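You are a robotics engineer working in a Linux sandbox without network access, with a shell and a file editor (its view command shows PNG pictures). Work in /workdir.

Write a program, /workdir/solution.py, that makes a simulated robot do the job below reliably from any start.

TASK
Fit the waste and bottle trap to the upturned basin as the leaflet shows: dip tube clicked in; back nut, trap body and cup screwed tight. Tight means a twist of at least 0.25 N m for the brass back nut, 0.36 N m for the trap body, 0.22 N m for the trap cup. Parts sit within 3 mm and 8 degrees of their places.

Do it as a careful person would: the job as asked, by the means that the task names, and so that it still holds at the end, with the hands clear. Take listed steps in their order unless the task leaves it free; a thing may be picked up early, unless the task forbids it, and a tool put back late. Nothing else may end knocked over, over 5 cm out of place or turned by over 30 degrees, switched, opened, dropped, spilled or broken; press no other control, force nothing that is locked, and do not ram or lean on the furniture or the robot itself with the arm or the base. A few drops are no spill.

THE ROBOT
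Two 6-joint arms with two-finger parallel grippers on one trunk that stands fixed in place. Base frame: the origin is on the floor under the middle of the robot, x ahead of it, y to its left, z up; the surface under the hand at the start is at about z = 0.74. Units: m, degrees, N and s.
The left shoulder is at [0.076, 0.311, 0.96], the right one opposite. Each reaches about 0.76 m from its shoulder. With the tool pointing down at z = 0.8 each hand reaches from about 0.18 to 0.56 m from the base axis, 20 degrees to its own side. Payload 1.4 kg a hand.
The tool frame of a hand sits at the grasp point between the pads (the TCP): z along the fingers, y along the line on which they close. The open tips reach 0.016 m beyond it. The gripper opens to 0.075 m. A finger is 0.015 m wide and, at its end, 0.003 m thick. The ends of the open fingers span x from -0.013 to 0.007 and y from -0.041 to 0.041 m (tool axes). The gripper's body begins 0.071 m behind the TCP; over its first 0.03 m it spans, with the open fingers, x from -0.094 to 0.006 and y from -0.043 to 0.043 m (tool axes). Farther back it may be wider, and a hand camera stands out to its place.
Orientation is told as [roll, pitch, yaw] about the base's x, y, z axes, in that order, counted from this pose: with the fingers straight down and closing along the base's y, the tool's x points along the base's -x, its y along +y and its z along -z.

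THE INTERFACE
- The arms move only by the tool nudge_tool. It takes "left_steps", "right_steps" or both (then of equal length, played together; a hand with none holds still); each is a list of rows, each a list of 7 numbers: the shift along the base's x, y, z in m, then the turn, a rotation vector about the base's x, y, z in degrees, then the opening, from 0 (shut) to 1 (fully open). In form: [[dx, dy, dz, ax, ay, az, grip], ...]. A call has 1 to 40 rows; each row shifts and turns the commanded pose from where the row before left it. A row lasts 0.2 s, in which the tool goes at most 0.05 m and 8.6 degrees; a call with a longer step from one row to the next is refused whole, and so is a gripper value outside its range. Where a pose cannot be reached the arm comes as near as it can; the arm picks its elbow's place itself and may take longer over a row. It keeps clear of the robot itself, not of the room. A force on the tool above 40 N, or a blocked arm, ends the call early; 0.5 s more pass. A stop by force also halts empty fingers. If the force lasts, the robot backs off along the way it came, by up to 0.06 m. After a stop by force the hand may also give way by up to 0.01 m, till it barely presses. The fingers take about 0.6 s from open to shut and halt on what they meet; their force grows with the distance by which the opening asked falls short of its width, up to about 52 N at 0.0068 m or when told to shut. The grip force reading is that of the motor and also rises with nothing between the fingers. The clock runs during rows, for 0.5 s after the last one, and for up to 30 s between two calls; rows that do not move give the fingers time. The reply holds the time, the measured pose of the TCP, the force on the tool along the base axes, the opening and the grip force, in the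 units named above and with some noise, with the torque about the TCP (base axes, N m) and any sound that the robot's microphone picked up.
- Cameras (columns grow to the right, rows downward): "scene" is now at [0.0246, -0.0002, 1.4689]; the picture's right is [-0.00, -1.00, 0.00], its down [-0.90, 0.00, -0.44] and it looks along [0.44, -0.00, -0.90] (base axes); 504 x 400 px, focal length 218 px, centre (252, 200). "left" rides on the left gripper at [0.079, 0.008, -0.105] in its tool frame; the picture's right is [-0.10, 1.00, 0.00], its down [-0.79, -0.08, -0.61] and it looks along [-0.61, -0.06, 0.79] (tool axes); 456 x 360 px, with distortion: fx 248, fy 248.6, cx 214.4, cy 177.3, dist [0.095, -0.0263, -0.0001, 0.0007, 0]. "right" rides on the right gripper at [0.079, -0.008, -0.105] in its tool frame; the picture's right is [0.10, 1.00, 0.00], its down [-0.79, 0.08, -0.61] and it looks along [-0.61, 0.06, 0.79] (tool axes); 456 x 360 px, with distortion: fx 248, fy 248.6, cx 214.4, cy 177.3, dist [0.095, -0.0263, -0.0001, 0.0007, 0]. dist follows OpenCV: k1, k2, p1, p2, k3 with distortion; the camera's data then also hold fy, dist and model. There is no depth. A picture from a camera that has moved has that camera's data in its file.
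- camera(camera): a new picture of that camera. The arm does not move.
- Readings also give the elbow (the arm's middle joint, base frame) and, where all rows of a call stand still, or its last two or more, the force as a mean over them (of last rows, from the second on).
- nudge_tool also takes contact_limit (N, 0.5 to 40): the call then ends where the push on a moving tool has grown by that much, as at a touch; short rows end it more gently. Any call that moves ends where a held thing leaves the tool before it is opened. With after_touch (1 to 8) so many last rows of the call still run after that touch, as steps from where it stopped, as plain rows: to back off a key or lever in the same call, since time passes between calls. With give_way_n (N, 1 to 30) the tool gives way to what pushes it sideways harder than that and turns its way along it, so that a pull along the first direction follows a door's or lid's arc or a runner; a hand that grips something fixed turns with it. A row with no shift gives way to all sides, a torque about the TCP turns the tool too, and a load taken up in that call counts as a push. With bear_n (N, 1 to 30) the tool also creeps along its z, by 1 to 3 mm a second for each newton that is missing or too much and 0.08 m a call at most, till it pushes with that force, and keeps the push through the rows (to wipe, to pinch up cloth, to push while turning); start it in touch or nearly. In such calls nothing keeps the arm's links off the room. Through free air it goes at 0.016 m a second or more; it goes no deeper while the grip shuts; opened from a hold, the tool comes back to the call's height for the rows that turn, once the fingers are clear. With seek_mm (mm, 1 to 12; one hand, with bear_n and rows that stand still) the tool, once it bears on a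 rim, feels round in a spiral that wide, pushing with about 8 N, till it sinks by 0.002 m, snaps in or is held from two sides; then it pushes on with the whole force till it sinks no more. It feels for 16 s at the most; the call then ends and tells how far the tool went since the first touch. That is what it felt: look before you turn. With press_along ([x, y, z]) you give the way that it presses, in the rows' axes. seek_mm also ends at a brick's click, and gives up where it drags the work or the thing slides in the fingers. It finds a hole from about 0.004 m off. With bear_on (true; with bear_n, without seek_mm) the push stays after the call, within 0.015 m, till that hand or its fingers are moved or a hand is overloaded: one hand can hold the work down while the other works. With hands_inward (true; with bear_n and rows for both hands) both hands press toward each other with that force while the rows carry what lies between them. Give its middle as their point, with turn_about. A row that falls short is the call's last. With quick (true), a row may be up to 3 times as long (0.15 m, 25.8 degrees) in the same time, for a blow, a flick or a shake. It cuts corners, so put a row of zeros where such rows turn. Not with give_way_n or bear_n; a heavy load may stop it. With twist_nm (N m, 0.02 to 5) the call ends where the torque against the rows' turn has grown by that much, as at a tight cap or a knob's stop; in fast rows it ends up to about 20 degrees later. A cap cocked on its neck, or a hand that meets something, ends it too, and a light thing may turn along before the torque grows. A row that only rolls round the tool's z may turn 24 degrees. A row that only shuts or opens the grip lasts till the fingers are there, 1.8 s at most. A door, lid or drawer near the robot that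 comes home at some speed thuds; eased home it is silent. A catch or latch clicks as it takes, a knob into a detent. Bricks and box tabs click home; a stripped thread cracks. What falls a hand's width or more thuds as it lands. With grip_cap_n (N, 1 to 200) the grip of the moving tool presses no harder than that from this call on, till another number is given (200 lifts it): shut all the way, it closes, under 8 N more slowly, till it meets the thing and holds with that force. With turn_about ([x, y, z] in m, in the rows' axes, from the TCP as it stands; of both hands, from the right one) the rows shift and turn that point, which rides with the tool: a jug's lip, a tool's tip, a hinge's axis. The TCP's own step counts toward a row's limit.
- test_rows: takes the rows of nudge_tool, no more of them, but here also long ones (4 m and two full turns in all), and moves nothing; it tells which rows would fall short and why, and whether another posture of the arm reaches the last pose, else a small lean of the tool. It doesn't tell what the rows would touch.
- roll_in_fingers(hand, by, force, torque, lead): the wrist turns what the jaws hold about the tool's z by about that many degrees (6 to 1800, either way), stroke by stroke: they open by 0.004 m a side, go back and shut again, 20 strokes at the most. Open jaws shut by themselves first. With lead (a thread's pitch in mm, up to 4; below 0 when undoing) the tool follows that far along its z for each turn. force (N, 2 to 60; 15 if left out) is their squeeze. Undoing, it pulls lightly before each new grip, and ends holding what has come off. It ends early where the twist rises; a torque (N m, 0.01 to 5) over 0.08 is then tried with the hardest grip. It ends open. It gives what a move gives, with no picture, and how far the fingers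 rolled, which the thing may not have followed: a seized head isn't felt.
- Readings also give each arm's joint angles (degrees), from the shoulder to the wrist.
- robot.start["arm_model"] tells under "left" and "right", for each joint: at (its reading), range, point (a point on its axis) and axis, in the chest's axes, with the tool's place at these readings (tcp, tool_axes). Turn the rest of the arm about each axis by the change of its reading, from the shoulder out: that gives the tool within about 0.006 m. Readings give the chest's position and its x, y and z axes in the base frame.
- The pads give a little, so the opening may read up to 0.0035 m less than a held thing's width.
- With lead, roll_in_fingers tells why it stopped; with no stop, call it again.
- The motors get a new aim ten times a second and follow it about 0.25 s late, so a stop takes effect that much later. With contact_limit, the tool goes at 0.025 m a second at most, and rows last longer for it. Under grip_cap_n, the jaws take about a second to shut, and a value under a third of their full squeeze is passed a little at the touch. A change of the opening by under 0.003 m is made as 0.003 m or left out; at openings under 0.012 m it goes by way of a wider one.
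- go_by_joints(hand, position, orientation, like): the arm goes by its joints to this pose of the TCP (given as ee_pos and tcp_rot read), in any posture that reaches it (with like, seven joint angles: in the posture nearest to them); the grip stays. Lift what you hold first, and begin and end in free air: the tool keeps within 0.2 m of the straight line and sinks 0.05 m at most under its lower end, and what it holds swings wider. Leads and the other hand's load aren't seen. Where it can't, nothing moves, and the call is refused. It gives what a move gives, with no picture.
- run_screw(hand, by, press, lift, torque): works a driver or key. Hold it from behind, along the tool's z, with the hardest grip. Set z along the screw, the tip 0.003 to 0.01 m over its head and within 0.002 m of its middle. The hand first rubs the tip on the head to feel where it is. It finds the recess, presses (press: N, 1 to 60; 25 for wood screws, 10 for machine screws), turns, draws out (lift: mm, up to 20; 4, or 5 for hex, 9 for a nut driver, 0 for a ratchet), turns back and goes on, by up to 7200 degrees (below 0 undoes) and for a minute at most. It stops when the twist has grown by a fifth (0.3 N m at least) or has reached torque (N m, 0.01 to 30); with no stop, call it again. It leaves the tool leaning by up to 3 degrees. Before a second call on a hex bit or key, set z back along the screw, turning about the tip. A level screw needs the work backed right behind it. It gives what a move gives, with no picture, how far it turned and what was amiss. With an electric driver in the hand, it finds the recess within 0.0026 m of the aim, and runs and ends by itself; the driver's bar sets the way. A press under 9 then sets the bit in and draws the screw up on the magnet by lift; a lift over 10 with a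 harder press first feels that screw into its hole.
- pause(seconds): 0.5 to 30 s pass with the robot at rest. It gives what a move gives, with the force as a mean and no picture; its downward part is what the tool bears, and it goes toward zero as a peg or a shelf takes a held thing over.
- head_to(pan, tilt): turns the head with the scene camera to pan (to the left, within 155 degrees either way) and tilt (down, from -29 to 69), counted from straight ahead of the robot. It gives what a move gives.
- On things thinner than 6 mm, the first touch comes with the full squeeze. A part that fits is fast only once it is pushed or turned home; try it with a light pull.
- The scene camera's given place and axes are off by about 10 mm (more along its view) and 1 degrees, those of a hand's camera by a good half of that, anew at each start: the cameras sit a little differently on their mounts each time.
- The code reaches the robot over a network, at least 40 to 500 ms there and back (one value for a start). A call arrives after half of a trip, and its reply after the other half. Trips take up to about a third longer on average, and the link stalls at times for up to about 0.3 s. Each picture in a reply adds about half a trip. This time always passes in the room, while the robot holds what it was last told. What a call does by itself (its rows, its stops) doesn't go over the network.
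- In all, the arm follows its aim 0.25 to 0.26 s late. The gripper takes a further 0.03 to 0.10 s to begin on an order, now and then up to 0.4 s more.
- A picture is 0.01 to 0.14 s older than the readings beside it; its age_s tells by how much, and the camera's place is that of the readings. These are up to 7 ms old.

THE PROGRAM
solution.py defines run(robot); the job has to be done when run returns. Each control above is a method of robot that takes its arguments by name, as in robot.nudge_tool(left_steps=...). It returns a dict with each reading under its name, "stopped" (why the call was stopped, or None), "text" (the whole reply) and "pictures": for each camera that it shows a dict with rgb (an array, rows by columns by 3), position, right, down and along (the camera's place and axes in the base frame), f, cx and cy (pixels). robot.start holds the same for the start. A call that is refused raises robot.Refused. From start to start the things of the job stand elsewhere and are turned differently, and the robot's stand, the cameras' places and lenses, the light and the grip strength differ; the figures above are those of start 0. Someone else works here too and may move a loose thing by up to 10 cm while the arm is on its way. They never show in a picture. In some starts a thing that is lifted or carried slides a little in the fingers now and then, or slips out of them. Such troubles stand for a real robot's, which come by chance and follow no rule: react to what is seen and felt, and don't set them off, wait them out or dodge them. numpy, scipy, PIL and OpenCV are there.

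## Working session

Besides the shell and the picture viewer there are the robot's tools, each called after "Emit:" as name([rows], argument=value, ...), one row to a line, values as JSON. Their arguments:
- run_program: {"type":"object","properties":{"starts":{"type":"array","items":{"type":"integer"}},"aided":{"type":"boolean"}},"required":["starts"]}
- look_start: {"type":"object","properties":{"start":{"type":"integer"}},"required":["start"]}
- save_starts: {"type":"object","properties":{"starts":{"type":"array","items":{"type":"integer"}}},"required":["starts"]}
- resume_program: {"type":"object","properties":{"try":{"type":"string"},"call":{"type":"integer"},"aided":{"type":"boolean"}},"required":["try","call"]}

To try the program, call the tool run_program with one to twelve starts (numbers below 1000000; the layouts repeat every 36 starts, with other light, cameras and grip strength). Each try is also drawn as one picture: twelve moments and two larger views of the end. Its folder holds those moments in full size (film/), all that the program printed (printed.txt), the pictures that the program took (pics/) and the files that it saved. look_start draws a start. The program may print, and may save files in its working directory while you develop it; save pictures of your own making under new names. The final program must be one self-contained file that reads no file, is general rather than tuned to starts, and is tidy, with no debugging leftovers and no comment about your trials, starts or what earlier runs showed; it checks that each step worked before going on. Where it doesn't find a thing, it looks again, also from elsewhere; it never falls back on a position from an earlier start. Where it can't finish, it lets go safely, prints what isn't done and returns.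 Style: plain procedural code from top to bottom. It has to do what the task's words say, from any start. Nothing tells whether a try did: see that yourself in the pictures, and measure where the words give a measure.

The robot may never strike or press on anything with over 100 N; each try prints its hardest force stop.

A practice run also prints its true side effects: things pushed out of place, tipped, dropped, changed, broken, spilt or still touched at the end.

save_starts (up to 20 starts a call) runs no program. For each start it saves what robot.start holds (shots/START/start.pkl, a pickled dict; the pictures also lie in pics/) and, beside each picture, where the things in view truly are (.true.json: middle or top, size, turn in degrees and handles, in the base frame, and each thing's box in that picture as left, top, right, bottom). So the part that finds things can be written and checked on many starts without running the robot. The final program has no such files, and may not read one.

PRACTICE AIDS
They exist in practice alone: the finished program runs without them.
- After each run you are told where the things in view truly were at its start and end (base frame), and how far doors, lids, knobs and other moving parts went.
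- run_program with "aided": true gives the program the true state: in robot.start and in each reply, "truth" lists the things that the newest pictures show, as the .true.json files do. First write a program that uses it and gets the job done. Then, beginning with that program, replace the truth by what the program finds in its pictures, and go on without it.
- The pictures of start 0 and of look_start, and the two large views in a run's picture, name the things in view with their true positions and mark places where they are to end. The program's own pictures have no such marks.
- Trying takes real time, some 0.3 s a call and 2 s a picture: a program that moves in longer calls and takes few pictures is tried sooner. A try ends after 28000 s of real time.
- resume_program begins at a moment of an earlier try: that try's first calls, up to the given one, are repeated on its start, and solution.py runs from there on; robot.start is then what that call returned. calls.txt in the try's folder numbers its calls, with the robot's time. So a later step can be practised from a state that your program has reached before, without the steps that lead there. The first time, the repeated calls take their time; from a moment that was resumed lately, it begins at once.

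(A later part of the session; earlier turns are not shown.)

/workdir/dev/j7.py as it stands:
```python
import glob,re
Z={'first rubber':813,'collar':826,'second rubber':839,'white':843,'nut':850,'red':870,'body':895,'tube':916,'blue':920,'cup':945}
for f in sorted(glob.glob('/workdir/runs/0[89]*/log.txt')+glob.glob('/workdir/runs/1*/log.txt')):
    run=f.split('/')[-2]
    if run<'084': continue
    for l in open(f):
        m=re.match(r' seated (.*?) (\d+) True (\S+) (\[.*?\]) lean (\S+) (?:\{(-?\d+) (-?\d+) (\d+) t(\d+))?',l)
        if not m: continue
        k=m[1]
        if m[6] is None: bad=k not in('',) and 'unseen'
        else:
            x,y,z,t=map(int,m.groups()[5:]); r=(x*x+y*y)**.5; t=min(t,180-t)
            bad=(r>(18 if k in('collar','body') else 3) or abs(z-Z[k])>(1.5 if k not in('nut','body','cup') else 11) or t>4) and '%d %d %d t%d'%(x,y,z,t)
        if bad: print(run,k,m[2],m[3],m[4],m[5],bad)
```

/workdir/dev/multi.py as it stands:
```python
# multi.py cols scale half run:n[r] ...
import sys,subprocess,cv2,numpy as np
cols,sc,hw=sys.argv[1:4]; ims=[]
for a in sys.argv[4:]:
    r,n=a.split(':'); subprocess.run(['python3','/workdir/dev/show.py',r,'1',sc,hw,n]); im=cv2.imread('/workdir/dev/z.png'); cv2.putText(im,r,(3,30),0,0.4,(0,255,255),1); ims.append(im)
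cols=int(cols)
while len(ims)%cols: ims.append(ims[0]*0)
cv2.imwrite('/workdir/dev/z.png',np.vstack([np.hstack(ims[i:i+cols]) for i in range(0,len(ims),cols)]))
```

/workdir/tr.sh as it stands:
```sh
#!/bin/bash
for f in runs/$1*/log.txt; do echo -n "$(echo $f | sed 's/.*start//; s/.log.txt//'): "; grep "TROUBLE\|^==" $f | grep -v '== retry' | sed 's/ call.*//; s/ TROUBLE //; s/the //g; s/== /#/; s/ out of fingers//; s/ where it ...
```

```bash
cd /workdir; ./tr.sh 102 160 | head -150; python3 dev/j7.py | grep 102
```

```text
288: blue slipped; blue slipped; #end
292: second rubber was held too loosely; tube does not stay; tube does not stay; tube does not stay; tube does not stay; tube does not stay; tube does not stay; tube
293: first rubber has slid in fingers; hand does not get down to first rubber; first rubber is no longer under hand; first rubber slipped; first rubber slipped; firs
296: blue slipped; blue slipped; blue slipped; blue did not go over; #end
297: collar does not stay; red slipped; cup did not catch its thread; #end
305: collar has slid in fingers; nut has slid in fingers; nut slipped; #end
306: #end
307: nut has slid in fingers; nut slipped; waste was not found again; hand does not get down to red; hand does not get down to red; red is out of reach; left arm is 
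308: blue slipped; cup did not catch its thread; #end
313: cup did not catch its thread; cup did not catch its thread; cup did not catch its thread; cup did not catch its thread; #end
314: body did not catch its thread; red was held too loosely; red is out of reach; red slipped; hand does not get down to red; red is out of reach; red was held too 
317: #end
```

```bash
cd /workdir; cat tr.sh; ls runs 2>/dev/null | tail -3; ls | head -40; ./tr.sh 102 2500 | grep -E '^(293|307|314|292)'
```

```text
#!/bin/bash
for f in runs/$1*/log.txt; do echo -n "$(echo $f | sed 's/.*start//; s/.log.txt//'): "; grep "TROUBLE\|^==" $f | grep -v '== retry' | sed 's/ call.*//; s/ TROUBLE //; s/the //g; s/== /#/; s/ out of fingers//; s/ where it is seen//' | awk '/^#/{k=$0;next}{printf "%s; ",$0}END{print k}' | cut -c1-${2:-600}; done
102_start313
102_start314
102_start317
build.py
dev
ex.sh
lg.sh
mk.sh
nth.sh
pics
runs
shots
sm.sh
solution.py
src
src_bak10
src_bak11
src_bak12
src_bak13
src_bak14
src_bak15
src_bak16
src_bak17
src_bak18
src_bak19
src_bak20
src_bak8
src_bak9
start0
tr.sh
292: second rubber was held too loosely; tube does not stay; tube does not stay; tube does not stay; tube does not stay; tube does not stay; tube does not stay; tube does not stay; tube does not stay; tube is no longer under hand; blue did not go over; blue slipped; cup did not catch its thread; #end
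293: first rubber has slid in fingers; hand does not get down to first rubber; first rubber is no longer under hand; first rubber slipped; first rubber slipped; first rubber slipped; hand does not get down to first rubber; first rubber is out of reach; first rubber is no longer under hand; hand does not get down to first rubber; first rubber slipped; first rubber slipped; first rubber slipped; first rubber slipped; #first rubber
307: nut has slid in fingers; nut slipped; waste was not found again; hand does not get down to red; hand does not get down to red; red is out of reach; left arm is held up; left arm is held up; red is out of reach; red slipped; red is out of reach; red is out of reach; hand does not get down to red; left arm is held up; left arm is held up; left arm is held up; BUG InterruptedError('too many troubles') try_part:2463 refit:2485 fit_part:2501 dev_stop:2608; BUG ValueError('list.remove(x): x not in list') try_part:2463 refit:2484; BUG KeyError('red') try_part:2463 refit:2483; BUG KeyError('red') try_part:2463 refit:2483; BUG KeyError('red') try_part:2463 refit:2483; BUG KeyError('red') try_part:2463 refit:2483; BUG KeyError('red') try_part:2463 refit:2483; BUG KeyError('red') try_part:2463 refit:2483; BUG KeyError('red') try_part:2463 refit:2483; BUG KeyError('red') try_part:2463 refit:2483; BUG KeyError('red') try_part:2463 refit:2483; BUG KeyError('red') try_part:2463 refit:2483; BUG KeyError('red') try_part:2463 refit:2483; #body
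314: body did not catch its thread; red was held too loosely; red is out of reach; red slipped; hand does not get down to red; red is out of reach; red was held too loosely; red slipped; red was held too loosely; red is out of reach; red is out of reach; red is out of reach; red is out of reach; red is out of reach; BUG InterruptedError('too many troubles') try_part:2463 refit:2485 fit_part:2501 dev_stop:2608; BUG KeyError('red') try_part:2463 refit:2483; BUG KeyError('red') try_part:2463 refit:2483; BUG KeyError('red') try_part:2463 refit:2483; BUG KeyError('red') try_part:2463 refit:2483; BUG KeyError('red') try_part:2463 refit:2483; BUG KeyError('red') try_part:2463 refit:2483; BUG KeyError('red') try_part:2463 refit:2483; BUG KeyError('red') try_part:2463 refit:2483; BUG KeyError('red') try_part:2463 refit:2483; BUG KeyError('red') try_part:2463 refit:2483; BUG KeyError('red') try_part:2463 refit:2483; BUG KeyError('red') try_part:2463 refit:2483; #body
```

```bash
cd /workdir; cat src/s9_run.py; wc -l src/*.py runs/102_start307/log.txt runs/102_start314/log.txt runs/102_start293/log.txt
```

```text
# ---------------------------------------------------------------- the job

LIES_UNDER = dict(body='red', cup='blue')  # a ring that a miss with the next part may knock off its seat


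def begin(robot):
    S.clear()
    S.update({'robot': robot, 'reply': robot.start, 'out': set(SIDE), 'adrift': set(), 'sent': {}, 'lead': {}, 'grip': {}, 'mount': {},
              'told mount': {}, 'errors': {hand: 0 * ERROR_SCALE for hand in SIDE}, 'head shift': np.zeros(3),
              'sightings': [], 'visit': 0, 'touched': 0, 'surveyed': False, 'things': {}, 'held': {}, 'fitted': [], 'handled': set(),
              'foot': None, 'match': {}, 'trail': {key: [] for key in SEAT}, 'mirages': [], 'board': (UP * 0.5, np.eye(3)),
              'clutter': [(np.zeros(GRID.shape[:2]), WASTE_TOP)]})
    for hand in SIDE:
        view, (p, R) = make_view(robot.start['pictures'][hand]), read_pose(hand)
        S['sent'][hand], S['lead'][hand], S['grip'][hand] = (p, R), np.zeros(6), 1.0
        S['told mount'][hand] = (view['eye'] - p) @ R, view['axes'] @ R
        S['mount'][hand] = find_mount(hand, [view])


def stand_back(key):
    """Get the hands off the work. A part that is not on its thread stays in the fingers."""
    for hand in sorted(S['out']):
        if hand not in S['held']:
            set_grip(hand, max(0.068, width(hand)))
        elif S['foot']:
            let_go(hand, 0)
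        X = in_room(load_points(hand), *pose(hand))
        top = np.where(apart(X, on_axis(0)) < 0.06, TOP[key] + HEIGHT[kind(key)] * (hand not in S['held']), TABLE + 0.03)
        lift(hand, max(0.005, (top + 0.02 - X[:, 2]).max()))


def set_on(hand, key):
    if key in THREAD_START:
        start_thread(hand, key)
    elif key == 'red':
        lay_red(hand)
    elif key == 'tube':
        click_tube(hand)
    else:
        slide_on(hand, key)


def try_part(key, attempt):
    """One attempt at a part, from wherever the last one left it. True once it is seen in its place."""
    if attempt:
        stand_back(key)
    if attempt and S['foot'] and not sits_at(key, S['foot']):
        S['foot'] = None
        S['trail'][key].append(S['things'].pop(key)[0])
    knocked = attempt and key in LIES_UNDER and not S['foot'] and not sits_at(LIES_UNDER[key], SEAT[LIES_UNDER[key]])
    for hand in list(S['held']):
        check_held(hand)
        if knocked or not sits_firmly(hand) or attempt % (2 if key == 'tube' else 4) == 0:
            set_aside(hand)
    if knocked:
        refit(LIES_UNDER[key])
    place = S['things'][key][0] if key in S['things'] else (S['trail'][key] or [UP])[-1]
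    dropped_on = attempt and not S['held'] and not S['foot'] and apart(place, on_axis(0)) < 0.03
    if dropped_on and key in THREAD_START and sits_at(key, THREAD_START[key]):
        S['foot'] = THREAD_START[key]
    elif dropped_on and key not in ('tube', *THREAD_START) and sits_at(key, SEAT[key]):
        return True
    if not S['foot']:
        set_on(next(iter(S['held']), None) or take(key), key)
    if key in THREAD_START:
        screw(key)
    if sits_at(key, SEAT[key]):
        return True
    S['things'].pop(key, None)
    S['foot'] = None
    S['trail'][key].append(on_axis(SEAT[key]))
    return False


def refit(key):
    S['trail'][key] = [S['things'].pop(key)[0]]
    S['fitted'].remove(key)
    fit_part(key, 1)


def fit_part(key, first=0):
    S.update(misses=0, failed=[], higher=0.0, mirages=[])
    searches = 0
    for attempt in range(first, 20):
        attempt += DEV.pop('attempt', 0)  # dev
        try:
            if try_part(key, attempt):
                S['fitted'].append(key)
                S['foot'] = None
                return
        except Exception as trouble:
            say(' TROUBLE', trouble if type(trouble) is RuntimeError else 'BUG ' + where(trouble))  # dev
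            checkpoint('retry ' + key)  # dev
            dev_stop() if attempt + 1 >= DEV.get('most', 99) else None  # dev
            if str(trouble).endswith('was not found'):
                S['mirages'], searches = [], searches + 1
                S['handled'].add(key)
            if searches > 1 or str(trouble).endswith('could not be fitted'):
                raise
    raise RuntimeError(f'the {key} could not be fitted')


def clear_hands(key):
    """Let go of whatever is still held, and take the arms away."""
    for step in (lambda: stand_back(key), lambda: [set_aside(hand) for hand in list(S['held'])]):
        try:
            step()
        except Exception as trouble:
            print(f'While letting go: {trouble}.')
    for hand in sorted(S['out']):
        park(hand)


def run(robot):
    begin(robot)
    try:
        survey()
        for key in SEAT:
            fit_part(key)
        print('All parts are fitted; the nut, the trap body and the cup are tight.')
    except Exception as trouble:
        left = [key for key in SEAT if key not in S['fitted']]
        print(f'Stopped: {trouble}. Not fitted: {", ".join(left)}.')
        clear_hands(left[0])
    for hand in sorted(S['out']):
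        park(hand)
    73 src/devtools.py
   339 src/s1_arm.py
   449 src/s2_vision.py
   160 src/s3_room.py
   425 src/s4_find.py
   263 src/s5_grasp.py
   299 src/s6_handle.py
   458 src/s7_fit.py
   126 src/s9_run.py
   446 runs/102_start307/log.txt
   441 runs/102_start314/log.txt
   268 runs/102_start293/log.txt
  3747 total
```

```bash
cd /workdir; sed -n '/^== nut/,$p' runs/102_start307/log.txt | cut -c1-190 | head -150
```

```text
== nut call 192 t441 17:41 cpu 31
 plan nut right cost 12/0 tilt 50 hd 15
  seen 55 nut 0.67 1.00 raw z 738.1 lean 1.2 [434.7 -332.8 740.1] {off -1 4 1 y-141/39}
  seen 56 nut 0.75 0.99 raw z 739.6 lean 0.8 [436.2 -332.8 740.0] {off 0 4 1 y-141/39}
  held 57 0.72 [0.2 -0.1 0.9] tip 0.8 w 51.9 
  held 58 0.70 [0.0 0.1 -0.0] tip 0.3 w 51.9 
  waste 58 right 0.67 0.67 [-2.8 1.8 0.3] z 872.4 raw 874.0 b 0.06
    truly {-1 -1 872 t1 y-91}
  held 59 0.69 [2.2 -0.0 2.2] tip 0.2 w 51.9 
  waste 59 right 0.46 0.00 [-0.4 0.2 -0.0] z 872.3 raw 872.3 b 0.06
 TROUBLE the nut has slid in the fingers
== retry nut call 211 t495 17:41 cpu 33
  held 60 0.75 [-0.0 0.1 0.1] tip 0.1 w 51.9 
  aside 2
  held 61 0.83 [0.5 -0.1 -0.8] tip 0.6 w 51.9 
   !! c217 stopped in row 6 (right hand): the held thing left the tool
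  held 62 0.00 [0.0 0.0 0.0] tip 0.0 w 22.0 unseen
 TROUBLE the nut slipped out of the fingers
== retry nut call 218 t507 17:41 cpu 34
 find again nut [339.9 -2.7 781.1] [336.9 -4.2 784.2] [436.2 -332.8 740.0]
  seen 63 nut 0.65 0.99 raw z 754.0 lean 5.7 [336.0 -3.2 742.0] {off -10 4 2 y-92/21}
 plan nut left cost 1/0 tilt 25 hd -21
  seen 64 nut 0.65 1.00 raw z 742.2 lean 1.3 [338.2 -12.6 741.0] {off -8 -6 2 y-92/29}
  seen 65 nut 0.72 0.99 raw z 741.4 lean 1.2 [338.8 -11.0 740.9] {off -7 -4 1 y-92/28}
  held 66 0.56 [-2.4 0.1 -1.0] tip 0.7 w 52.1 
  held 67 0.63 [-0.4 -0.1 0.5] tip 0.3 w 52.1 
  waste 67 left 0.79 0.77 [0.6 0.3 -0.8] z 871.6 raw 869.9 b 0.11
    truly {-4 1 879 t0 y-35}
  held 68 0.61 [0.1 -0.1 -0.0] tip 0.3 w 52.1 
  waste 68 left 0.31 0.00 [0.5 0.2 0.6] z 872.1 raw 872.1 b 0.11
    drawn [-0.1 -3.0 0.0] hu -2.6 deg 65
  held 69 0.47 [-0.6 0.3 0.4] tip 2.5 w 52.1 
    pulled up 4.2 of 11.0 [-8.2, 2.1, -12.5]
 screwing nut 1.4 left tilt 25 from 38 to -81
    sight 70 0.56 [-4.7 6.8 -2.8] z 854.0 {0 0 859 t0 y-112}
    twist free 0.12 0.33 0.45 0.56
  tight after 1376 z 843.5 free [0.09 0.13 0.16] higher 0.0
  waste 83 left 0.88 0.88 [1.8 0.8 1.5] z 872.2 raw 872.6 b 0.07
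 seated nut 83 True 0.55 [-0.7 -0.5 1.5] lean 1.4 {0 0 850 t0 y-55} 
== red call 417 t1008 17:46 cpu 47
 plan red left cost 3/2 tilt 20 hd 86
  seen 84 red 0.59 1.00 raw z 750.6 lean 1.6 [442.1 325.3 752.8] {off -8 6 -1 y-90/90}
  seen 85 red 0.60 1.00 raw z 750.9 lean 1.7 [442.1 324.3 752.1] {off -8 5 -1 y-90/90}
  held 86 0.70 [0.5 0.1 0.3] tip 0.4 w 23.1 
  held 87 0.68 [0.2 0.2 -0.2] tip 0.6 w 23.1 
  stack 87 0.53 110 [-3.7 -1.5 -0.3] raw [-3.6 -1.6 -0.6] lean 0.6
    truly {-2 0 880 t1 y177}
  held 88 0.62 [0.1 -0.0 -0.2] tip 0.2 w 23.1 
  stack 88 0.64 111 [2.5 1.7 1.9] raw [2.5 1.8 1.9] lean 0.3
    truly {1 0 883 t1 y177}
  held 89 0.62 [0.1 0.1 -0.0] tip 0.1 w 23.1 
  stack 89 0.72 111 [0.2 0.1 -0.1] raw [0.2 0.0 -0.1] lean 0.4
    glance 90 laid {4 -1 883 t2 y177}
    glance 91 free {4 -1 872 t5 y177}
    glance 92 pinched 41.1 {2 1 872 t3 y177}
    glance 93 pinched 41.1 {0 0 870 t0 y177}
  stack 94 0.57 94 [-0.6 -1.6 -1.7] raw [-0.7 -1.7 -1.7] lean 0.4
 seated red 94 True 0.63 [-1.5 -1.1 0.0] lean 0.2 {0 0 870 t0 y177} 
== body call 470 t1150 17:47 cpu 51
 plan body right cost 6/0 tilt 40 hd 0 -> [360.0 -100.0] up
  seen 95 body 0.66 0.99 raw z 765.3 lean 88.0 [609.2 -109.3 765.3] {off -5 6 0 y-72/-161}
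  seen 96 body 0.69 0.99 raw z 765.6 lean 88.0 [608.9 -109.0 765.6] {off -4 7 0 y-72/-160}
  held 97 0.72 [0.0 0.1 4.3] tip 2.4 w 50.8 
  held 98 0.74 [-1.0 0.0 -1.2] tip 1.4 w 50.8 
 plan body left cost 2/0 tilt 30 hd -1
  seen 99 body 0.78 0.99 raw z 742.6 lean 1.3 [360.4 -107.2 741.0] {off -5 -4 1 y15/15}
  seen 100 body 0.75 0.98 raw z 742.4 lean 1.4 [360.9 -106.2 741.3] {off -4 -3 1 y15/15}
  held 101 0.81 [-1.1 -0.9 -1.1] tip 1.0 w 51.0 
    viewpoint [-20.0 60.0 24.0] hidden 0.04 slant 46
  held 102 0.71 [0.0 -0.1 -0.2] tip 0.0 w 51.0 
  stack 102 0.52 96 [-0.5 4.6 0.2] raw [-2.0 5.3 2.1] lean 0.7
    truly {3 14 908 t1 y66}
  held 103 0.68 [0.1 0.1 0.2] tip 0.2 w 51.0 
  stack 103 0.60 59 [1.9 -0.8 1.7] raw [1.9 -0.8 1.7] lean 0.4
    truly {6 14 911 t1 y66}
  held 104 0.66 [0.0 -0.0 0.0] tip 0.0 w 51.0 
  stack 104 0.63 61 [-0.6 -0.2 -0.3] raw [-0.6 -0.2 -0.3] lean 0.3
    drawn [-1.7 -2.4 0.0] hu -2.2 deg 65
  held 105 0.77 [0.0 0.1 -0.1] tip 0.1 w 51.0 
    pulled up 1.8 of 11.0 [-10.4, 1.9, -7.7]
 screwing body 5.2 left tilt 30 from 26 to -68
    sight 106 0.68 [0.4 0.2 -3.4] z 868.0 {14 -3 903 t0 y-10}
    sight 107 0.68 [1.5 2.5 1.9] z 868.0 {14 -3 903 t0 y-10}
   !! c541 left hand out of reach, approached as far as the arm can: row 1 (row 1: the arm can't take that pose from this posture; short by 0.0 m and 3.0 degrees)
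    twist free 0.15 0.26 0.38 0.32 0.40 0.49 0.53 0.53 0.40 0.43 0.41 0.52 -0.17
   anchor [0.4 0.6 -3.4] None
    sight 121 0.18 [2.4 2.1 4.4] z 859.6 {-14 2 895 t0 y172}
 find stack again
  stack 122 0.30 191 [0.0 0.0 0.0] raw [62.6 -4.9 43.5] lean 7.1
  stack 123 0.32 190 [0.0 0.0 0.0] raw [62.8 12.1 53.9] lean 7.4
  stack 124 0.45 193 [79.8 -63.5 0.7] raw [36.7 -15.8 53.2] lean 6.5
    reanchor [ -1.    1.4 -11.6  -2.2   4.4  -1.7]
   anchor [0.6 2.9 1.6] None
   !! c706 stopped in row 4 (left hand): the held thing left the tool
    OFF [-89.8 72.4 -19.4] [0. 0. 0. 0. 0. 0.]
    sight 125 0.09 [4.7 3.5 8.8] z 859.6 {-14 2 895 t0 y173}
 find stack again
  stack 126 0.23 183 [0.0 0.0 0.0] raw [57.1 53.7 38.5] lean 7.1
  stack 127 0.19 190 [0.0 0.0 0.0] raw [42.8 96.5 50.4] lean 9.0
  stack 128 0.27 149 [0.0 0.0 0.0] raw [-24.5 -3.1 7.2] lean 1.4
 TROUBLE the waste was not found again
== retry body call 717 t1717 17:53 cpu 69
  stack 129 0.00 0 [0.0 0.0 0.0] raw [-14.3 -7.6 -1.4] lean 1.5
 seated body 129 False 0.12 [-1.6 -10.0 -11.7] lean 1.9 {-14 2 895 t0 y173} None
  stack 130 0.14 6 [0.0 0.0 0.0] raw [-14.0 -0.9 -6.0] lean 1.6
 seated body 130 False 0.07 [-8.6 -4.6 9.3] lean 0.5 {-14 2 895 t0 y173} None
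  stack 131 0.00 27 [0.0 0.0 0.0] raw [0.0 -0.6 0.2] lean 0.0
 seated body 131 False 0.12 [12.2 1.7 -2.9] lean 1.7 {-14 2 895 t0 y173} None
  stack 132 0.13 76 [0.0 0.0 0.0] raw [3.6 12.4 -4.0] lean 1.2
 seated red 132 False 0.05 [9.7 12.0 6.5] lean 2.2 {0 0 870 t0 y151} None
  stack 133 0.04 121 [0.0 0.0 0.0] raw [-9.9 -8.0 11.9] lean 2.0
 seated red 133 False 0.06 [3.2 -4.8 9.3] lean 1.7 {0 0 870 t0 y151} None
  stack 134 0.07 109 [0.0 0.0 0.0] raw [-0.3 0.3 -0.1] lean 0.1
 seated red 134 False 0.05 [1.6 8.4 5.9] lean 1.5 {0 0 870 t0 y151} None
  stack 135 0.10 97 [0.0 0.0 0.0] raw [-5.8 1.5 -6.3] lean 1.4
 seated red 135 False 0.06 [9.6 12.2 6.9] lean 2.1 {0 0 870 t0 y151} None
  stack 136 0.07 124 [0.0 0.0 0.0] raw [-10.2 -8.6 10.6] lean 1.7
 seated red 136 False 0.06 [-0.9 -1.7 12.4] lean 1.9 {0 0 870 t0 y151} None
  stack 137 0.05 114 [0.0 0.0 0.0] raw [-9.1 -8.3 2.8] lean 1.5
 seated red 137 False 0.04 [9.7 4.5 2.7] lean 1.9 {0 0 870 t0 y151} None
 find again red [601.3 43.4 870.7]
  nothing 138 at [601.3 43.4 873.7] 0.09 1.00 False
  nothing 138 at [599.9 43.4 830.3] 0.21 1.00 False
  nothing 139 at [601.3 43.4 873.7] 0.35 1.00 False
  nothing 139 at [599.9 43.4 830.3] 0.63 1.00 False
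  nothing 140 at [601.3 43.4 873.7] 0.02 1.00 False
  nothing 140 at [599.9 43.4 830.3] 0.17 1.00 False
  nothing 141 at [601.3 43.4 873.7] 0.17 1.00 False
  nothing 141 at [599.9 43.4 830.3] 0.40 1.00 False
  nothing 142 at [601.3 43.4 873.7] 0.28 1.00 False
  nothing 142 at [599.9 43.4 830.3] 0.22 1.00 False
  nothing 143 at [601.3 43.4 873.7] 0.05 1.00 False
  nothing 143 at [599.9 43.4 830.3] 0.50 1.00 False
  seen 145 red 0.50 1.00 raw z 751.9 lean 88.6 [442.2 18.4 751.9] 
 plan red left cost 19/5 tilt -38 hd -95
  seen 146 red 0.40 1.00 raw z 738.0 lean 88.2 [453.0 16.1 738.0] 
  seen 147 red 0.42 1.00 raw z 738.1 lean 89.7 [456.6 13.9 738.1] 
    reanchor [ 0.4  0.8  0.9 -1.7  0.1 -0.6]
    OFF [-0.2 -1.3 4.4] [ 0.1  0.4  0.2 -0.4  0.  -0.1]
 TROUBLE the hand does not get down to the red
== retry red call 785 t1867 17:54 cpu 91
 plan red left cost 54/39 tilt -37 hd -97
   !! c788 stopped in row 5 (left hand): the force on the tool passed its limit at 40 N (the readings are from after the stop)
  seen 148 red 0.44 1.00 raw z 723.0 lean 87.3 [455.7 18.5 723.0] 
  seen 149 red 0.48 1.00 raw z 727.6 lean 85.7 [454.6 3.6 727.6] 
    reanchor [ 0.3  0.5  0.2 -1.8  0.8  0.1]
    OFF [-1.1 3.6 3.6] [ 0.4  0.8  0.1 -1.4  1.   0.2]
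 TROUBLE the hand does not get down to the red
== retry red call 804 t1924 17:55 cpu 92
 TROUBLE the red is out of reach
```

```bash
cd /workdir; ls runs/102_start307/; cat src/s7_fit.py | sed -n '/^def start_thread(/,/^def hangs_aslant/p'
```

```text
calls.txt
film
film.png
fits.pkl
log.txt
pics
printed.txt
solution.py
state_1006.pkl
state_1017.pkl
state_102.pkl
state_1028.pkl
state_1039.pkl
state_1050.pkl
state_1061.pkl
state_1072.pkl
state_1083.pkl
state_1094.pkl
state_1105.pkl
state_1116.pkl
state_1127.pkl
state_132.pkl
state_164.pkl
state_192.pkl
state_211.pkl
state_218.pkl
state_417.pkl
state_470.pkl
state_52.pkl
state_717.pkl
state_785.pkl
state_804.pkl
state_806.pkl
state_842.pkl
state_848.pkl
state_872.pkl
state_891.pkl
state_895.pkl
state_932.pkl
state_958.pkl
state_983.pkl
state_989.pkl
state_995.pkl
strokes.pkl
v001.pkl
v002.pkl
v003.pkl
v004.pkl
v005.pkl
v006.pkl
v007.pkl
v008.pkl
v009.pkl
v010.pkl
v011.pkl
v012.pkl
v013.pkl
v014.pkl
v015.pkl
v016.pkl
v017.pkl
v018.pkl
v019.pkl
v020.pkl
v021.pkl
v022.pkl
v023.pkl
v024.pkl
v025.pkl
v026.pkl
v027.pkl
v028.pkl
v029.pkl
v030.pkl
v031.pkl
v032.pkl
v033.pkl
v034.pkl
v035.pkl
v036.pkl
v037.pkl
v038.pkl
v039.pkl
v040.pkl
v041.pkl
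v042.pkl
v043.pkl
v044.pkl
v045.pkl
v046.pkl
v047.pkl
v048.pkl
v049.pkl
v050.pkl
v051.pkl
v052.pkl
v053.pkl
v054.pkl
v055.pkl
v056.pkl
v057.pkl
v058.pkl
v059.pkl
v060.pkl
v061.pkl
v062.pkl
v063.pkl
v064.pkl
v065.pkl
v066.pkl
v067.pkl
v068.pkl
v069.pkl
v070.pkl
v071.pkl
v072.pkl
v073.pkl
v074.pkl
v075.pkl
v076.pkl
v077.pkl
v078.pkl
v079.pkl
v080.pkl
v081.pkl
v082.pkl
v083.pkl
v084.pkl
v085.pkl
v086.pkl
v087.pkl
v088.pkl
v089.pkl
v090.pkl
v091.pkl
v092.pkl
v093.pkl
v094.pkl
v095.pkl
v096.pkl
v097.pkl
v098.pkl
v099.pkl
v100.pkl
v101.pkl
v102.pkl
v103.pkl
v104.pkl
v105.pkl
v106.pkl
v107.pkl
v108.pkl
v109.pkl
v110.pkl
v111.pkl
v112.pkl
v113.pkl
v114.pkl
v115.pkl
v116.pkl
v117.pkl
v118.pkl
v119.pkl
v120.pkl
v121.pkl
v122.pkl
v123.pkl
v124.pkl
v125.pkl
v126.pkl
v127.pkl
v128.pkl
v129.pkl
v130.pkl
v131.pkl
v132.pkl
v133.pkl
v134.pkl
v135.pkl
v136.pkl
v137.pkl
v138.pkl
v139.pkl
v140.pkl
v141.pkl
v142.pkl
v143.pkl
v144.pkl
v145.pkl
v146.pkl
v147.pkl
v148.pkl
v149.pkl
v150.pkl
v151.pkl
v152.pkl
v153.pkl
v154.pkl
v155.pkl
v156.pkl
v157.pkl
v158.pkl
v159.pkl
v160.pkl
v161.pkl
v162.pkl
v163.pkl
v164.pkl
v165.pkl
v166.pkl
v167.pkl
v168.pkl
v169.pkl
v170.pkl
v171.pkl
v172.pkl
v173.pkl
v174.pkl
v175.pkl
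v176.pkl
v177.pkl
v178.pkl
v179.pkl
v180.pkl
v181.pkl
v182.pkl
v183.pkl
v184.pkl
v185.pkl
v186.pkl
v187.pkl
v188.pkl
v189.pkl
v190.pkl
v191.pkl
v192.pkl
v193.pkl
v194.pkl
v195.pkl
v196.pkl
v197.pkl
v198.pkl
v199.pkl
v200.pkl
v201.pkl
v202.pkl
v203.pkl
v204.pkl
v205.pkl
v206.pkl
v207.pkl
v208.pkl
v209.pkl
v210.pkl
v211.pkl
v212.pkl
v213.pkl
v214.pkl
v215.pkl
v216.pkl
v217.pkl
v218.pkl
v219.pkl
v220.pkl
v221.pkl
v222.pkl
v223.pkl
v224.pkl
v225.pkl
v226.pkl
v227.pkl
v228.pkl
v229.pkl
def start_thread(hand, key):
    """Set a threaded part on its thread and turn it, pressing, till a light pull does not lift it."""
    heading, excess = aim(hand), 0
    if key == 'cup':
        line_up(hand, heading, THREAD_START[key] + 0.008, 0.005)
        excess = touch_down(hand, 0.016)
    else:
        line_up(hand, heading, WASTE_TOP + 0.003, 0, -0.001 * (key == 'body'))
        spiral(hand, 12, WASTE_TOP + 0.004 - THREAD_START[key], 2)
    line, turns, press = S['line'], np.arange(5, 66, 5), 4 if key == 'cup' else 5
    free = np.min([ease(hand, *helix(line['p'], line['R'], line['axis'], -turns, rise)) for rise in (0, 0.04)], 0) > 5
    degrees = 5 * max(3, np.cumprod(free).sum())
    spiral(hand, 0.4 * degrees, 0.0002 - excess, press)
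    drawn = at_height(held_pose(hand)[0] - line['axis'], 0).clip(-0.003, 0.003)  # the lead-in draws the part to the middle
    line.update(p=line['p'] + drawn, axis=line['axis'] + drawn)
    say('    drawn', mm(drawn), 'hu %.1f deg %d' % (held_up_by(hand) * 1e3, degrees))  # dev
    spy(hand, 'drawn')  # dev
    spiral(hand, 0.6 * degrees, 0.0003, press)
    spy(hand, 'turned')  # dev
    if not is_fast(hand):
        spiral(hand, 0, 0.004)
        spiral(hand, -degrees - 20, -0.004)
        missed(f'the {key} did not catch its thread')
    leave_on_thread(hand, THREAD_START[key] - 0.0005)


def screwing_posture(key):
    """The hand and tilt that give long strokes round the axis, with the first and the last heading."""
    foot, found = on_axis(SEAT[key]), []
    for hand in SIDE:
        headings = bearing(hand, foot) + np.arange(85, -86, -5)
        for tilt in range(5, 56, 5):
            p, R = pinch_pose(key, foot, headings, tilt, TIPS[key][0])
            good = np.min([ease(hand, p + UP * rise, R) for rise in (0, 0.045)], 0) > 5
            good &= room(hand, solve(hand, p, R), hand_points(OPEN), [key, 'waste', *S['fitted']])[0] > 0.012
            first, last = 17 - np.cumprod(good[17::-1]).sum() + 1, 17 + np.cumprod(good[17:]).sum() - 1
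            span = headings[first] - headings[last]
            if span >= 75:
                cost = (150 - min(span, 150)) / 12 + ((tilt - 15) / 10) ** 2 + 2 * (hand not in S['out'])
                degrees = (120 if span >= 135 else 60) if key == 'nut' else min(120, span - 20)
                end = (headings[first] + headings[last] - degrees) / 2 + min(5, (span - degrees) / 2 - 2)
                found.append((cost, hand, tilt, end + degrees, end))
    if not found:
        raise RuntimeError(f'no hand can turn the {key}')
    say(' screwing', key, '%.1f %s tilt %d from %d to %d' % min(found))  # dev
    return min(found)[1:]


def sight_screwed(view, key, close):
    """Follow a part that is on its thread: where its axis is, and how it is turned."""
    c, A = S['things'][key]
    poses = [(on_axis(S['foot']), A @ yawed(yaw)) for yaw in ((0, -15, 15) if SYMMETRY[key] else (0,))]
    fit = locate(view, key, poses, 0.012 if close else 0.025, (0.006, [1, 1, 6], 0.001 if close else 0.005), stack())
    say('    sight', view['n'], '%.2f' % fit['match'], mm(fit['c'] - c), 'z %.1f' % (S['foot'] * 1e3), true_rel(key, c[2])) if DEV.get('offs') or fit['match'] < 0.45 or np.linalg.norm(fit['c'] - c) > 0.0025 else None  # dev
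    if fit['match'] > 0.3:
        middle = middle_of(key, fit['c'], fit['A'])
        note_axis(view, middle, S['foot'] + HEIGHT[key] / 2, 0 if close else fit['match'] + 0.3)
        S['things'][key] = on_axis(S['foot']), yawed(yaw_of(fit['A'][:, 0]))
    return fit['match'] > 0.3


def regrasp(hand, key, tilt, heading, bias):
    """Come down round a part on the axis and shut the fingers on it; higher, if they meet its wider foot."""
    for tries in range(5):
        c = S['things'][key][0]
        p, R = pinch_pose(key, c, heading, tilt, TIPS[key][0] + 0.001 + S['higher'])
        come_to(hand, p, R, c, HEIGHT[key] - TIPS[key][0], bias, 0.0018)
        bias = S['line']['bias']
        if not sight_screwed(look(hand), key, True):
            lift(hand, 0.05)
            find_stack_again(hand)
            S['things'][key] = on_axis(S['foot']), S['things'][key][1]
            if tries:
                break
        elif np.linalg.norm((S['things'][key][0] - c) * [1, 1, 1.5]) < 0.003:
            S['line'].update(axis=S['things'][key][0], p=p + S['things'][key][0] - c)
            if close_on(hand, key, ACROSS[key]):
                return bias
            S['higher'] = min(S['higher'] + 0.001, 0.003)
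    raise RuntimeError(f'the fingers keep missing the {key}')


def tighten(hand, key, free):
    """Inch on while the twist rises. free is what it reads on the running thread."""
    set_grip(hand, 0, 45)
    twists = []
    for step in range(12):
        spiral(hand, 2.5, 0)
        twists.append(twist(hand) - free)
        if twists[-1] > TWIST_AIM[key] or step >= 5 and twists[-1] < 0.15:
            break
    say('    twist', 'free %.2f' % free, *['%.2f' % t for t in twists])  # dev
    return twists[-1] > 1.4 * TIGHT[key]


def turn_on(hand, key, last, free, press):
    """Turn a held part as far as that heading, in stages so that the basin is not dragged round. True once it is tight."""
    while (left := wrap(heading_of(S['line']['R']) - last)) > 3:
        degrees = left / np.ceil(left / 21)
        through = spiral(hand, degrees, PITCH * degrees / 360, press, twist_nm=0.3, rest=0)
        usual = np.median(free[-12:]) if len(free) > 2 else 0.12
        if through and twist(hand) < usual + 0.15:
            free.append(twist(hand))
        elif tighten(hand, key, usual):
            return True
        elif not through:
            break
    return False


def screw(key):
    hand, tilt, first, last = screwing_posture(key)
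    S['grip'][hand], bias, free, turned = opening_for(ACROSS[key]) / OPEN, None, [], 0
    while turned < 6 * 360:
        c, A = S['things'][key]
        heading = first - ((first + 10 - yaw_of(A[:, 0]) - 30) % 60 - 10) * (key == 'nut')
        p, R = pinch_pose(key, c, heading, tilt, TIPS[key][0])
        if bias is None:
            move_to(hand, p + UP * 0.04, R)
            sight_screwed(look(hand), key, False)
            p, R = pinch_pose(key, S['things'][key][0], heading, tilt, TIPS[key][0])
            bias = 0.6 * stroke(hand, p + UP * 0.015, R, c)
        else:
            back = np.linspace(0, 1, 16)[1:]
            follow(hand, solve(hand, *helix(*pose(hand), c, back * (heading - heading_of(pose(hand)[1])), (back * 0.08).clip(0, 0.02))), rest=0)
        bias = regrasp(hand, key, tilt, heading, bias)
        c, A = held_pose(hand)
        began = heading_of(pose(hand)[1])
        tight = turn_on(hand, key, last, free, 3 * (turned == 0))
        degrees = wrap(began - heading_of(pose(hand)[1]))
        turned += max(degrees, 20)
        let_go(hand, 0)
        S['foot'] = max(SEAT[key], S['foot'] - PITCH * degrees / 360)
        S['things'][key] = on_axis(S['foot']), yawed(yaw_of(A[:, 0]) - degrees)
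        if tight:
            say('  tight after %d z %.1f' % (turned, c[2] * 1e3), 'free', np.percentile(free or [0], [5, 50, 95]).round(2), 'higher', S['higher'])  # dev
            return lift(hand, 0.05)
    S['foot'] = None
    doubt(key)
    raise RuntimeError(f'the {key} does not come tight')


def hangs_aslant(view, key, fit):
```

```bash
cd /workdir; cat ex.sh; ls -d /workdir/tries/* 2>/dev/null | tail -2; head -c 600 runs/102_start307/calls.txt; python3 dev/multi.py 4 1 200 102_start307:106 102_start307:112 102_start307:116 102_start307:118 102_start307:119 102_start307:120 102_start307:121 102_start307:124
```

```text
#!/bin/bash
# ex.sh RUN from-regex lines [exclude] [width] [skip]
R=$(ls -d /workdir/runs/$1 | tail -1); awk "/$2/{f=1} f" $R/log.txt | grep -vE "^== retry|way score|${4:-^zzz}" | sed -E 's/ +/ /g; s/approached as far as the arm can//; s/np.float32//g; s/the fingers//' | cut -c1-${5:-100} | tail -n +${6:-1} | head -${3:-30}
1 4.9 s nudge_tool
2 9.1 s nudge_tool
3 10.3 s head_to
4 10.4 s camera
5 16.8 s nudge_tool
6 16.9 s camera
7 19.0 s go_by_joints
8 22.3 s nudge_tool
9 22.4 s camera
10 23.7 s go_by_joints
11 29.7 s nudge_tool
12 29.8 s camera
13 31.1 s go_by_joints
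14 35.7 s nudge_tool
15 35.8 s camera
16 37.0 s go_by_joints
17 42.4 s nudge_tool
18 49.0 s nudge_tool
19 49.1 s camera
20 50.7 s go_by_joints
21 53.1 s nudge_tool
22 53.2 s camera
23 54.4 s go_by_joints
24 57.2 s nudge_tool
25 57.3 s camera
26 58.5 s go_by_joints
27 60.7 s nudge_tool
28 60.8 s camera
29 62.0 s go_by_joints
30 66.9 s nudge_tool
31 6
```

View /workdir/dev/z.png

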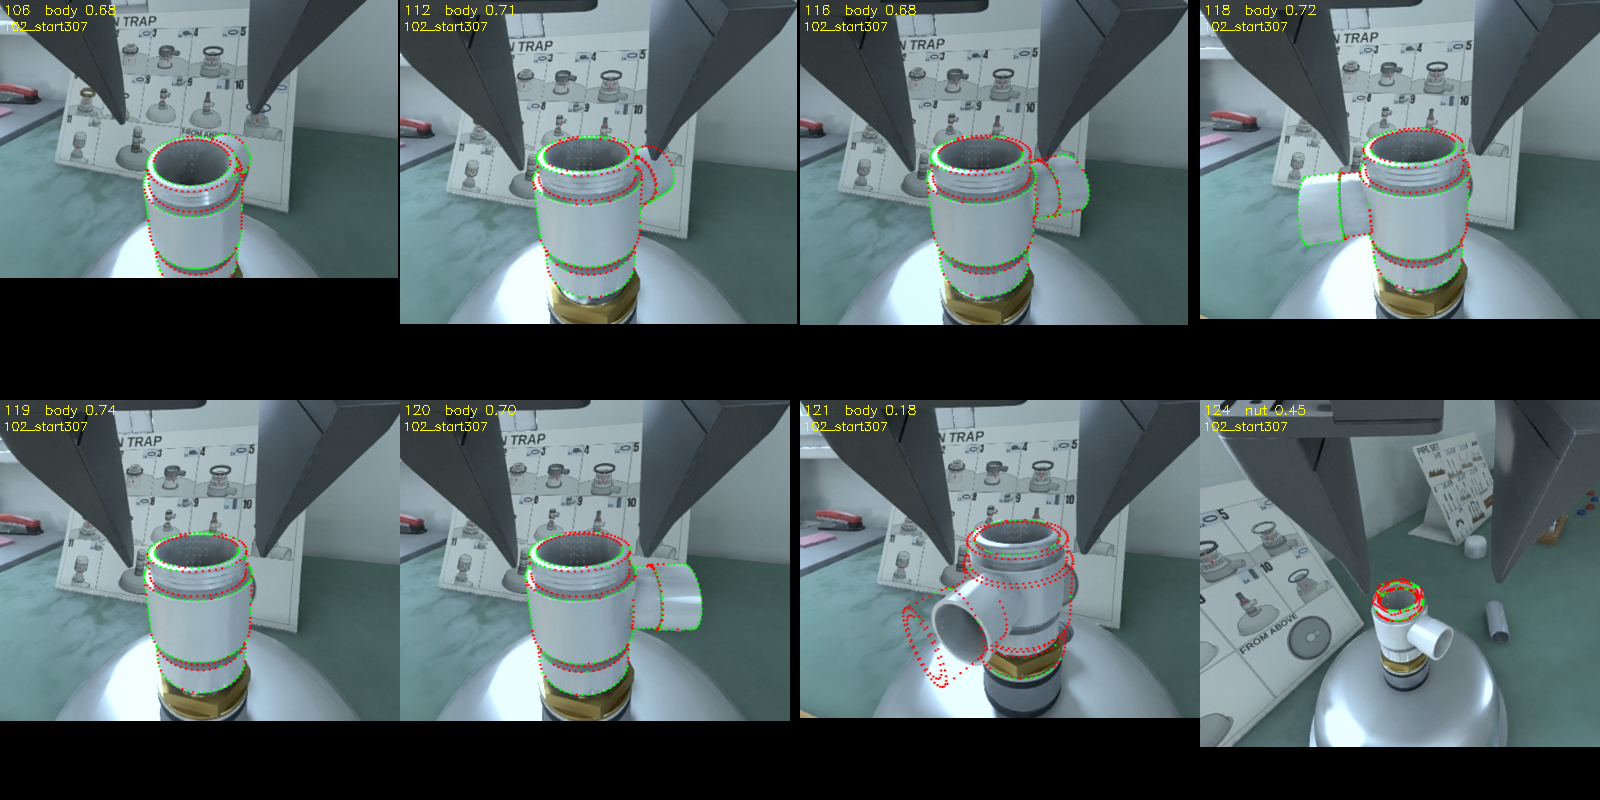

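```bash
cd /workdir; sed -n '1,/^def viewpoint(/p' src/s7_fit.py; sed -n '/^def find_stack_again(/,/^def /p' src/*.py;  sed -n '/^def hangs_aslant(/,$p' src/s7_fit.py
```

```text
# ---------------------------------------------------------------- fitting

THREAD_START = dict(nut=0.8545, body=0.8685, cup=0.93)
PITCH = 0.0024
TIGHT = dict(nut=0.25, body=0.36, cup=0.22)
TWIST_AIM = dict(nut=0.5, body=0.6, cup=0.42)
CLEAR_MATCH = dict(rubber=0.39, white=0.42, red=0.49, blue=0.45)  # less, and a ring is not clearly seen on its seat


def sight_stack(view, span):
    """Find the waste's axis again: by its bore, or by the last part that is screwed to it."""
    key = next((key for key in ('body', 'nut') if key in S['fitted']), None)
    if not key:
        return sight_waste(view, span)
    (c, A), close, middle = S['things'][key], span < CLOSE, HEIGHT[key] * 0.8
    poses = [(c, A @ yawed(yaw)) for yaw in ((0,) if span < 0.05 else (0, -20, 20))]
    others = [(SHAPE[kind(k)], *S['things'][k]) for k in ['waste', *S['fitted']] if k not in (key, 'tube')]
    fit = locate(view, key, poses, span, (0.015, [1.5, 1.5, 5], 0.0007 if close else 0.006), others,
                 SHAPE['trap' if 'tube' in S['fitted'] else key])
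    found = fit['match'] > 0.35 and fit['seen'] > 30
    if found:
        trust = 0 if close else (fit['match'] + 0.3) * min(1, fit['seen'] / 80)
        note_axis(view, fit['c'] + fit['A'][:, 2] * middle, SEAT[key] + middle, trust, fit['A'][:, 2])
        S['things'][key] = S['things'][key][0], yawed(yaw_of(fit['A'][:, 0]))
    say('  stack', view['n'], '%.2f %d' % (fit['match'], fit['seen']), mm(S['things'][key][0] - c), 'raw', mm(fit['c'] - c), 'lean %.1f' % lean_of(fit['A'][:, 2]))  # dev
    return found


def find_stack_again(hand):
    say(' find stack again')  # dev
    for reach, side in ((0.26, 0), (0.26, 50), (0.3, -50)):
        view = look_at(hand, S['things']['waste'][0], reach, side, 30)
        if view and sight_stack(without_load(view), 0.12):
            return
    raise RuntimeError('the waste was not found again')


def without_load(view):
    if view['hand'] not in S['held']:
        return view
    _, c, A = S['held'][view['hand']]
    covered = shadow(view, held_shape(view['hand']), view['p'] + view['R'] @ c, view['R'] @ A)
    return dict(view, free=view['free'] * (1 - cv2.dilate(covered, np.ones((5, 5)))))


def viewpoint(hand, heading):
def find_stack_again(hand):
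    say(' find stack again')  # dev
    for reach, side in ((0.26, 0), (0.26, 50), (0.3, -50)):
        view = look_at(hand, S['things']['waste'][0], reach, side, 30)
        if view and sight_stack(without_load(view), 0.12):
            return
    raise RuntimeError('the waste was not found again')


def without_load(view):
def hangs_aslant(view, key, fit):
    """Whether a ring that is caught aslant above its seat explains a picture better than this fit does."""
    poses = [(on_axis(SEAT[key] + 0.008), turn(np.radians(18) * v)) for v in yawed(np.arange(0, 360, 45))[..., 0]]
    rival = locate(view, kind(key), poses, 0.008, (0.006, 5, 0.004), stack(key))
    return lean_of(rival['A'][:, 2]) > 8 and rival['match'] > max(0.5, fit['match'] + 0.05)


def sits_at(key, level):
    """Look whether a part sits straight on the axis with its foot at this height."""
    name = kind(key)
    for hand, side in zip(sorted(S['out']) * 3, (50, -45, 0)):
        view = look_at(hand, on_axis(level + HEIGHT[name]), 0.15, side, 50)
        if not view:
            continue
        view, poses = without_load(view), [(on_axis(level), yawed(yaw)) for yaw in range(0, SYMMETRY[name] or 1, 15)]
        fit = locate(view, name, poses, 0.012, (0.008, 5, 0.006), stack(key))
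        covered = cv2.dilate(shadow(view, SHAPE[name], fit['c'], fit['A']), np.ones((3, 3))) * (name in ('body', 'tube'))
        c = fit['c']
        if key != 'cup' and sight_stack(dict(view, free=view['free'] * (1 - covered)), 0.015):
            c = placed(view)['p'] + placed(view)['R'] @ view['R'].T @ (c - view['p'])
        off = c - on_axis(level)
        good = fit['match'] > CLEAR_MATCH.get(name, 0.3) and fit['seen'] > 30 and colour_fits(view, name, fit)
        good &= abs(off[2]) < 0.004 and lean_of(fit['A'][:, 2]) < 8
        if name in CLEAR_MATCH and hangs_aslant(view, key, fit):
            say(' seated', key, view['n'], 'aslant', '%.2f' % fit['match'], true_rel(name, level))  # dev
            return False
        say(' seated', key, view['n'], good, '%.2f' % fit['match'], mm(off), 'lean %.1f' % lean_of(fit['A'][:, 2]), true_rel(name, level), fit.get('dbg2') if not good else '')  # dev
        if good:
            S['things'][key] = on_axis(level), yawed(yaw_of(fit['A'][:, 0]))
            return True
    return False
```

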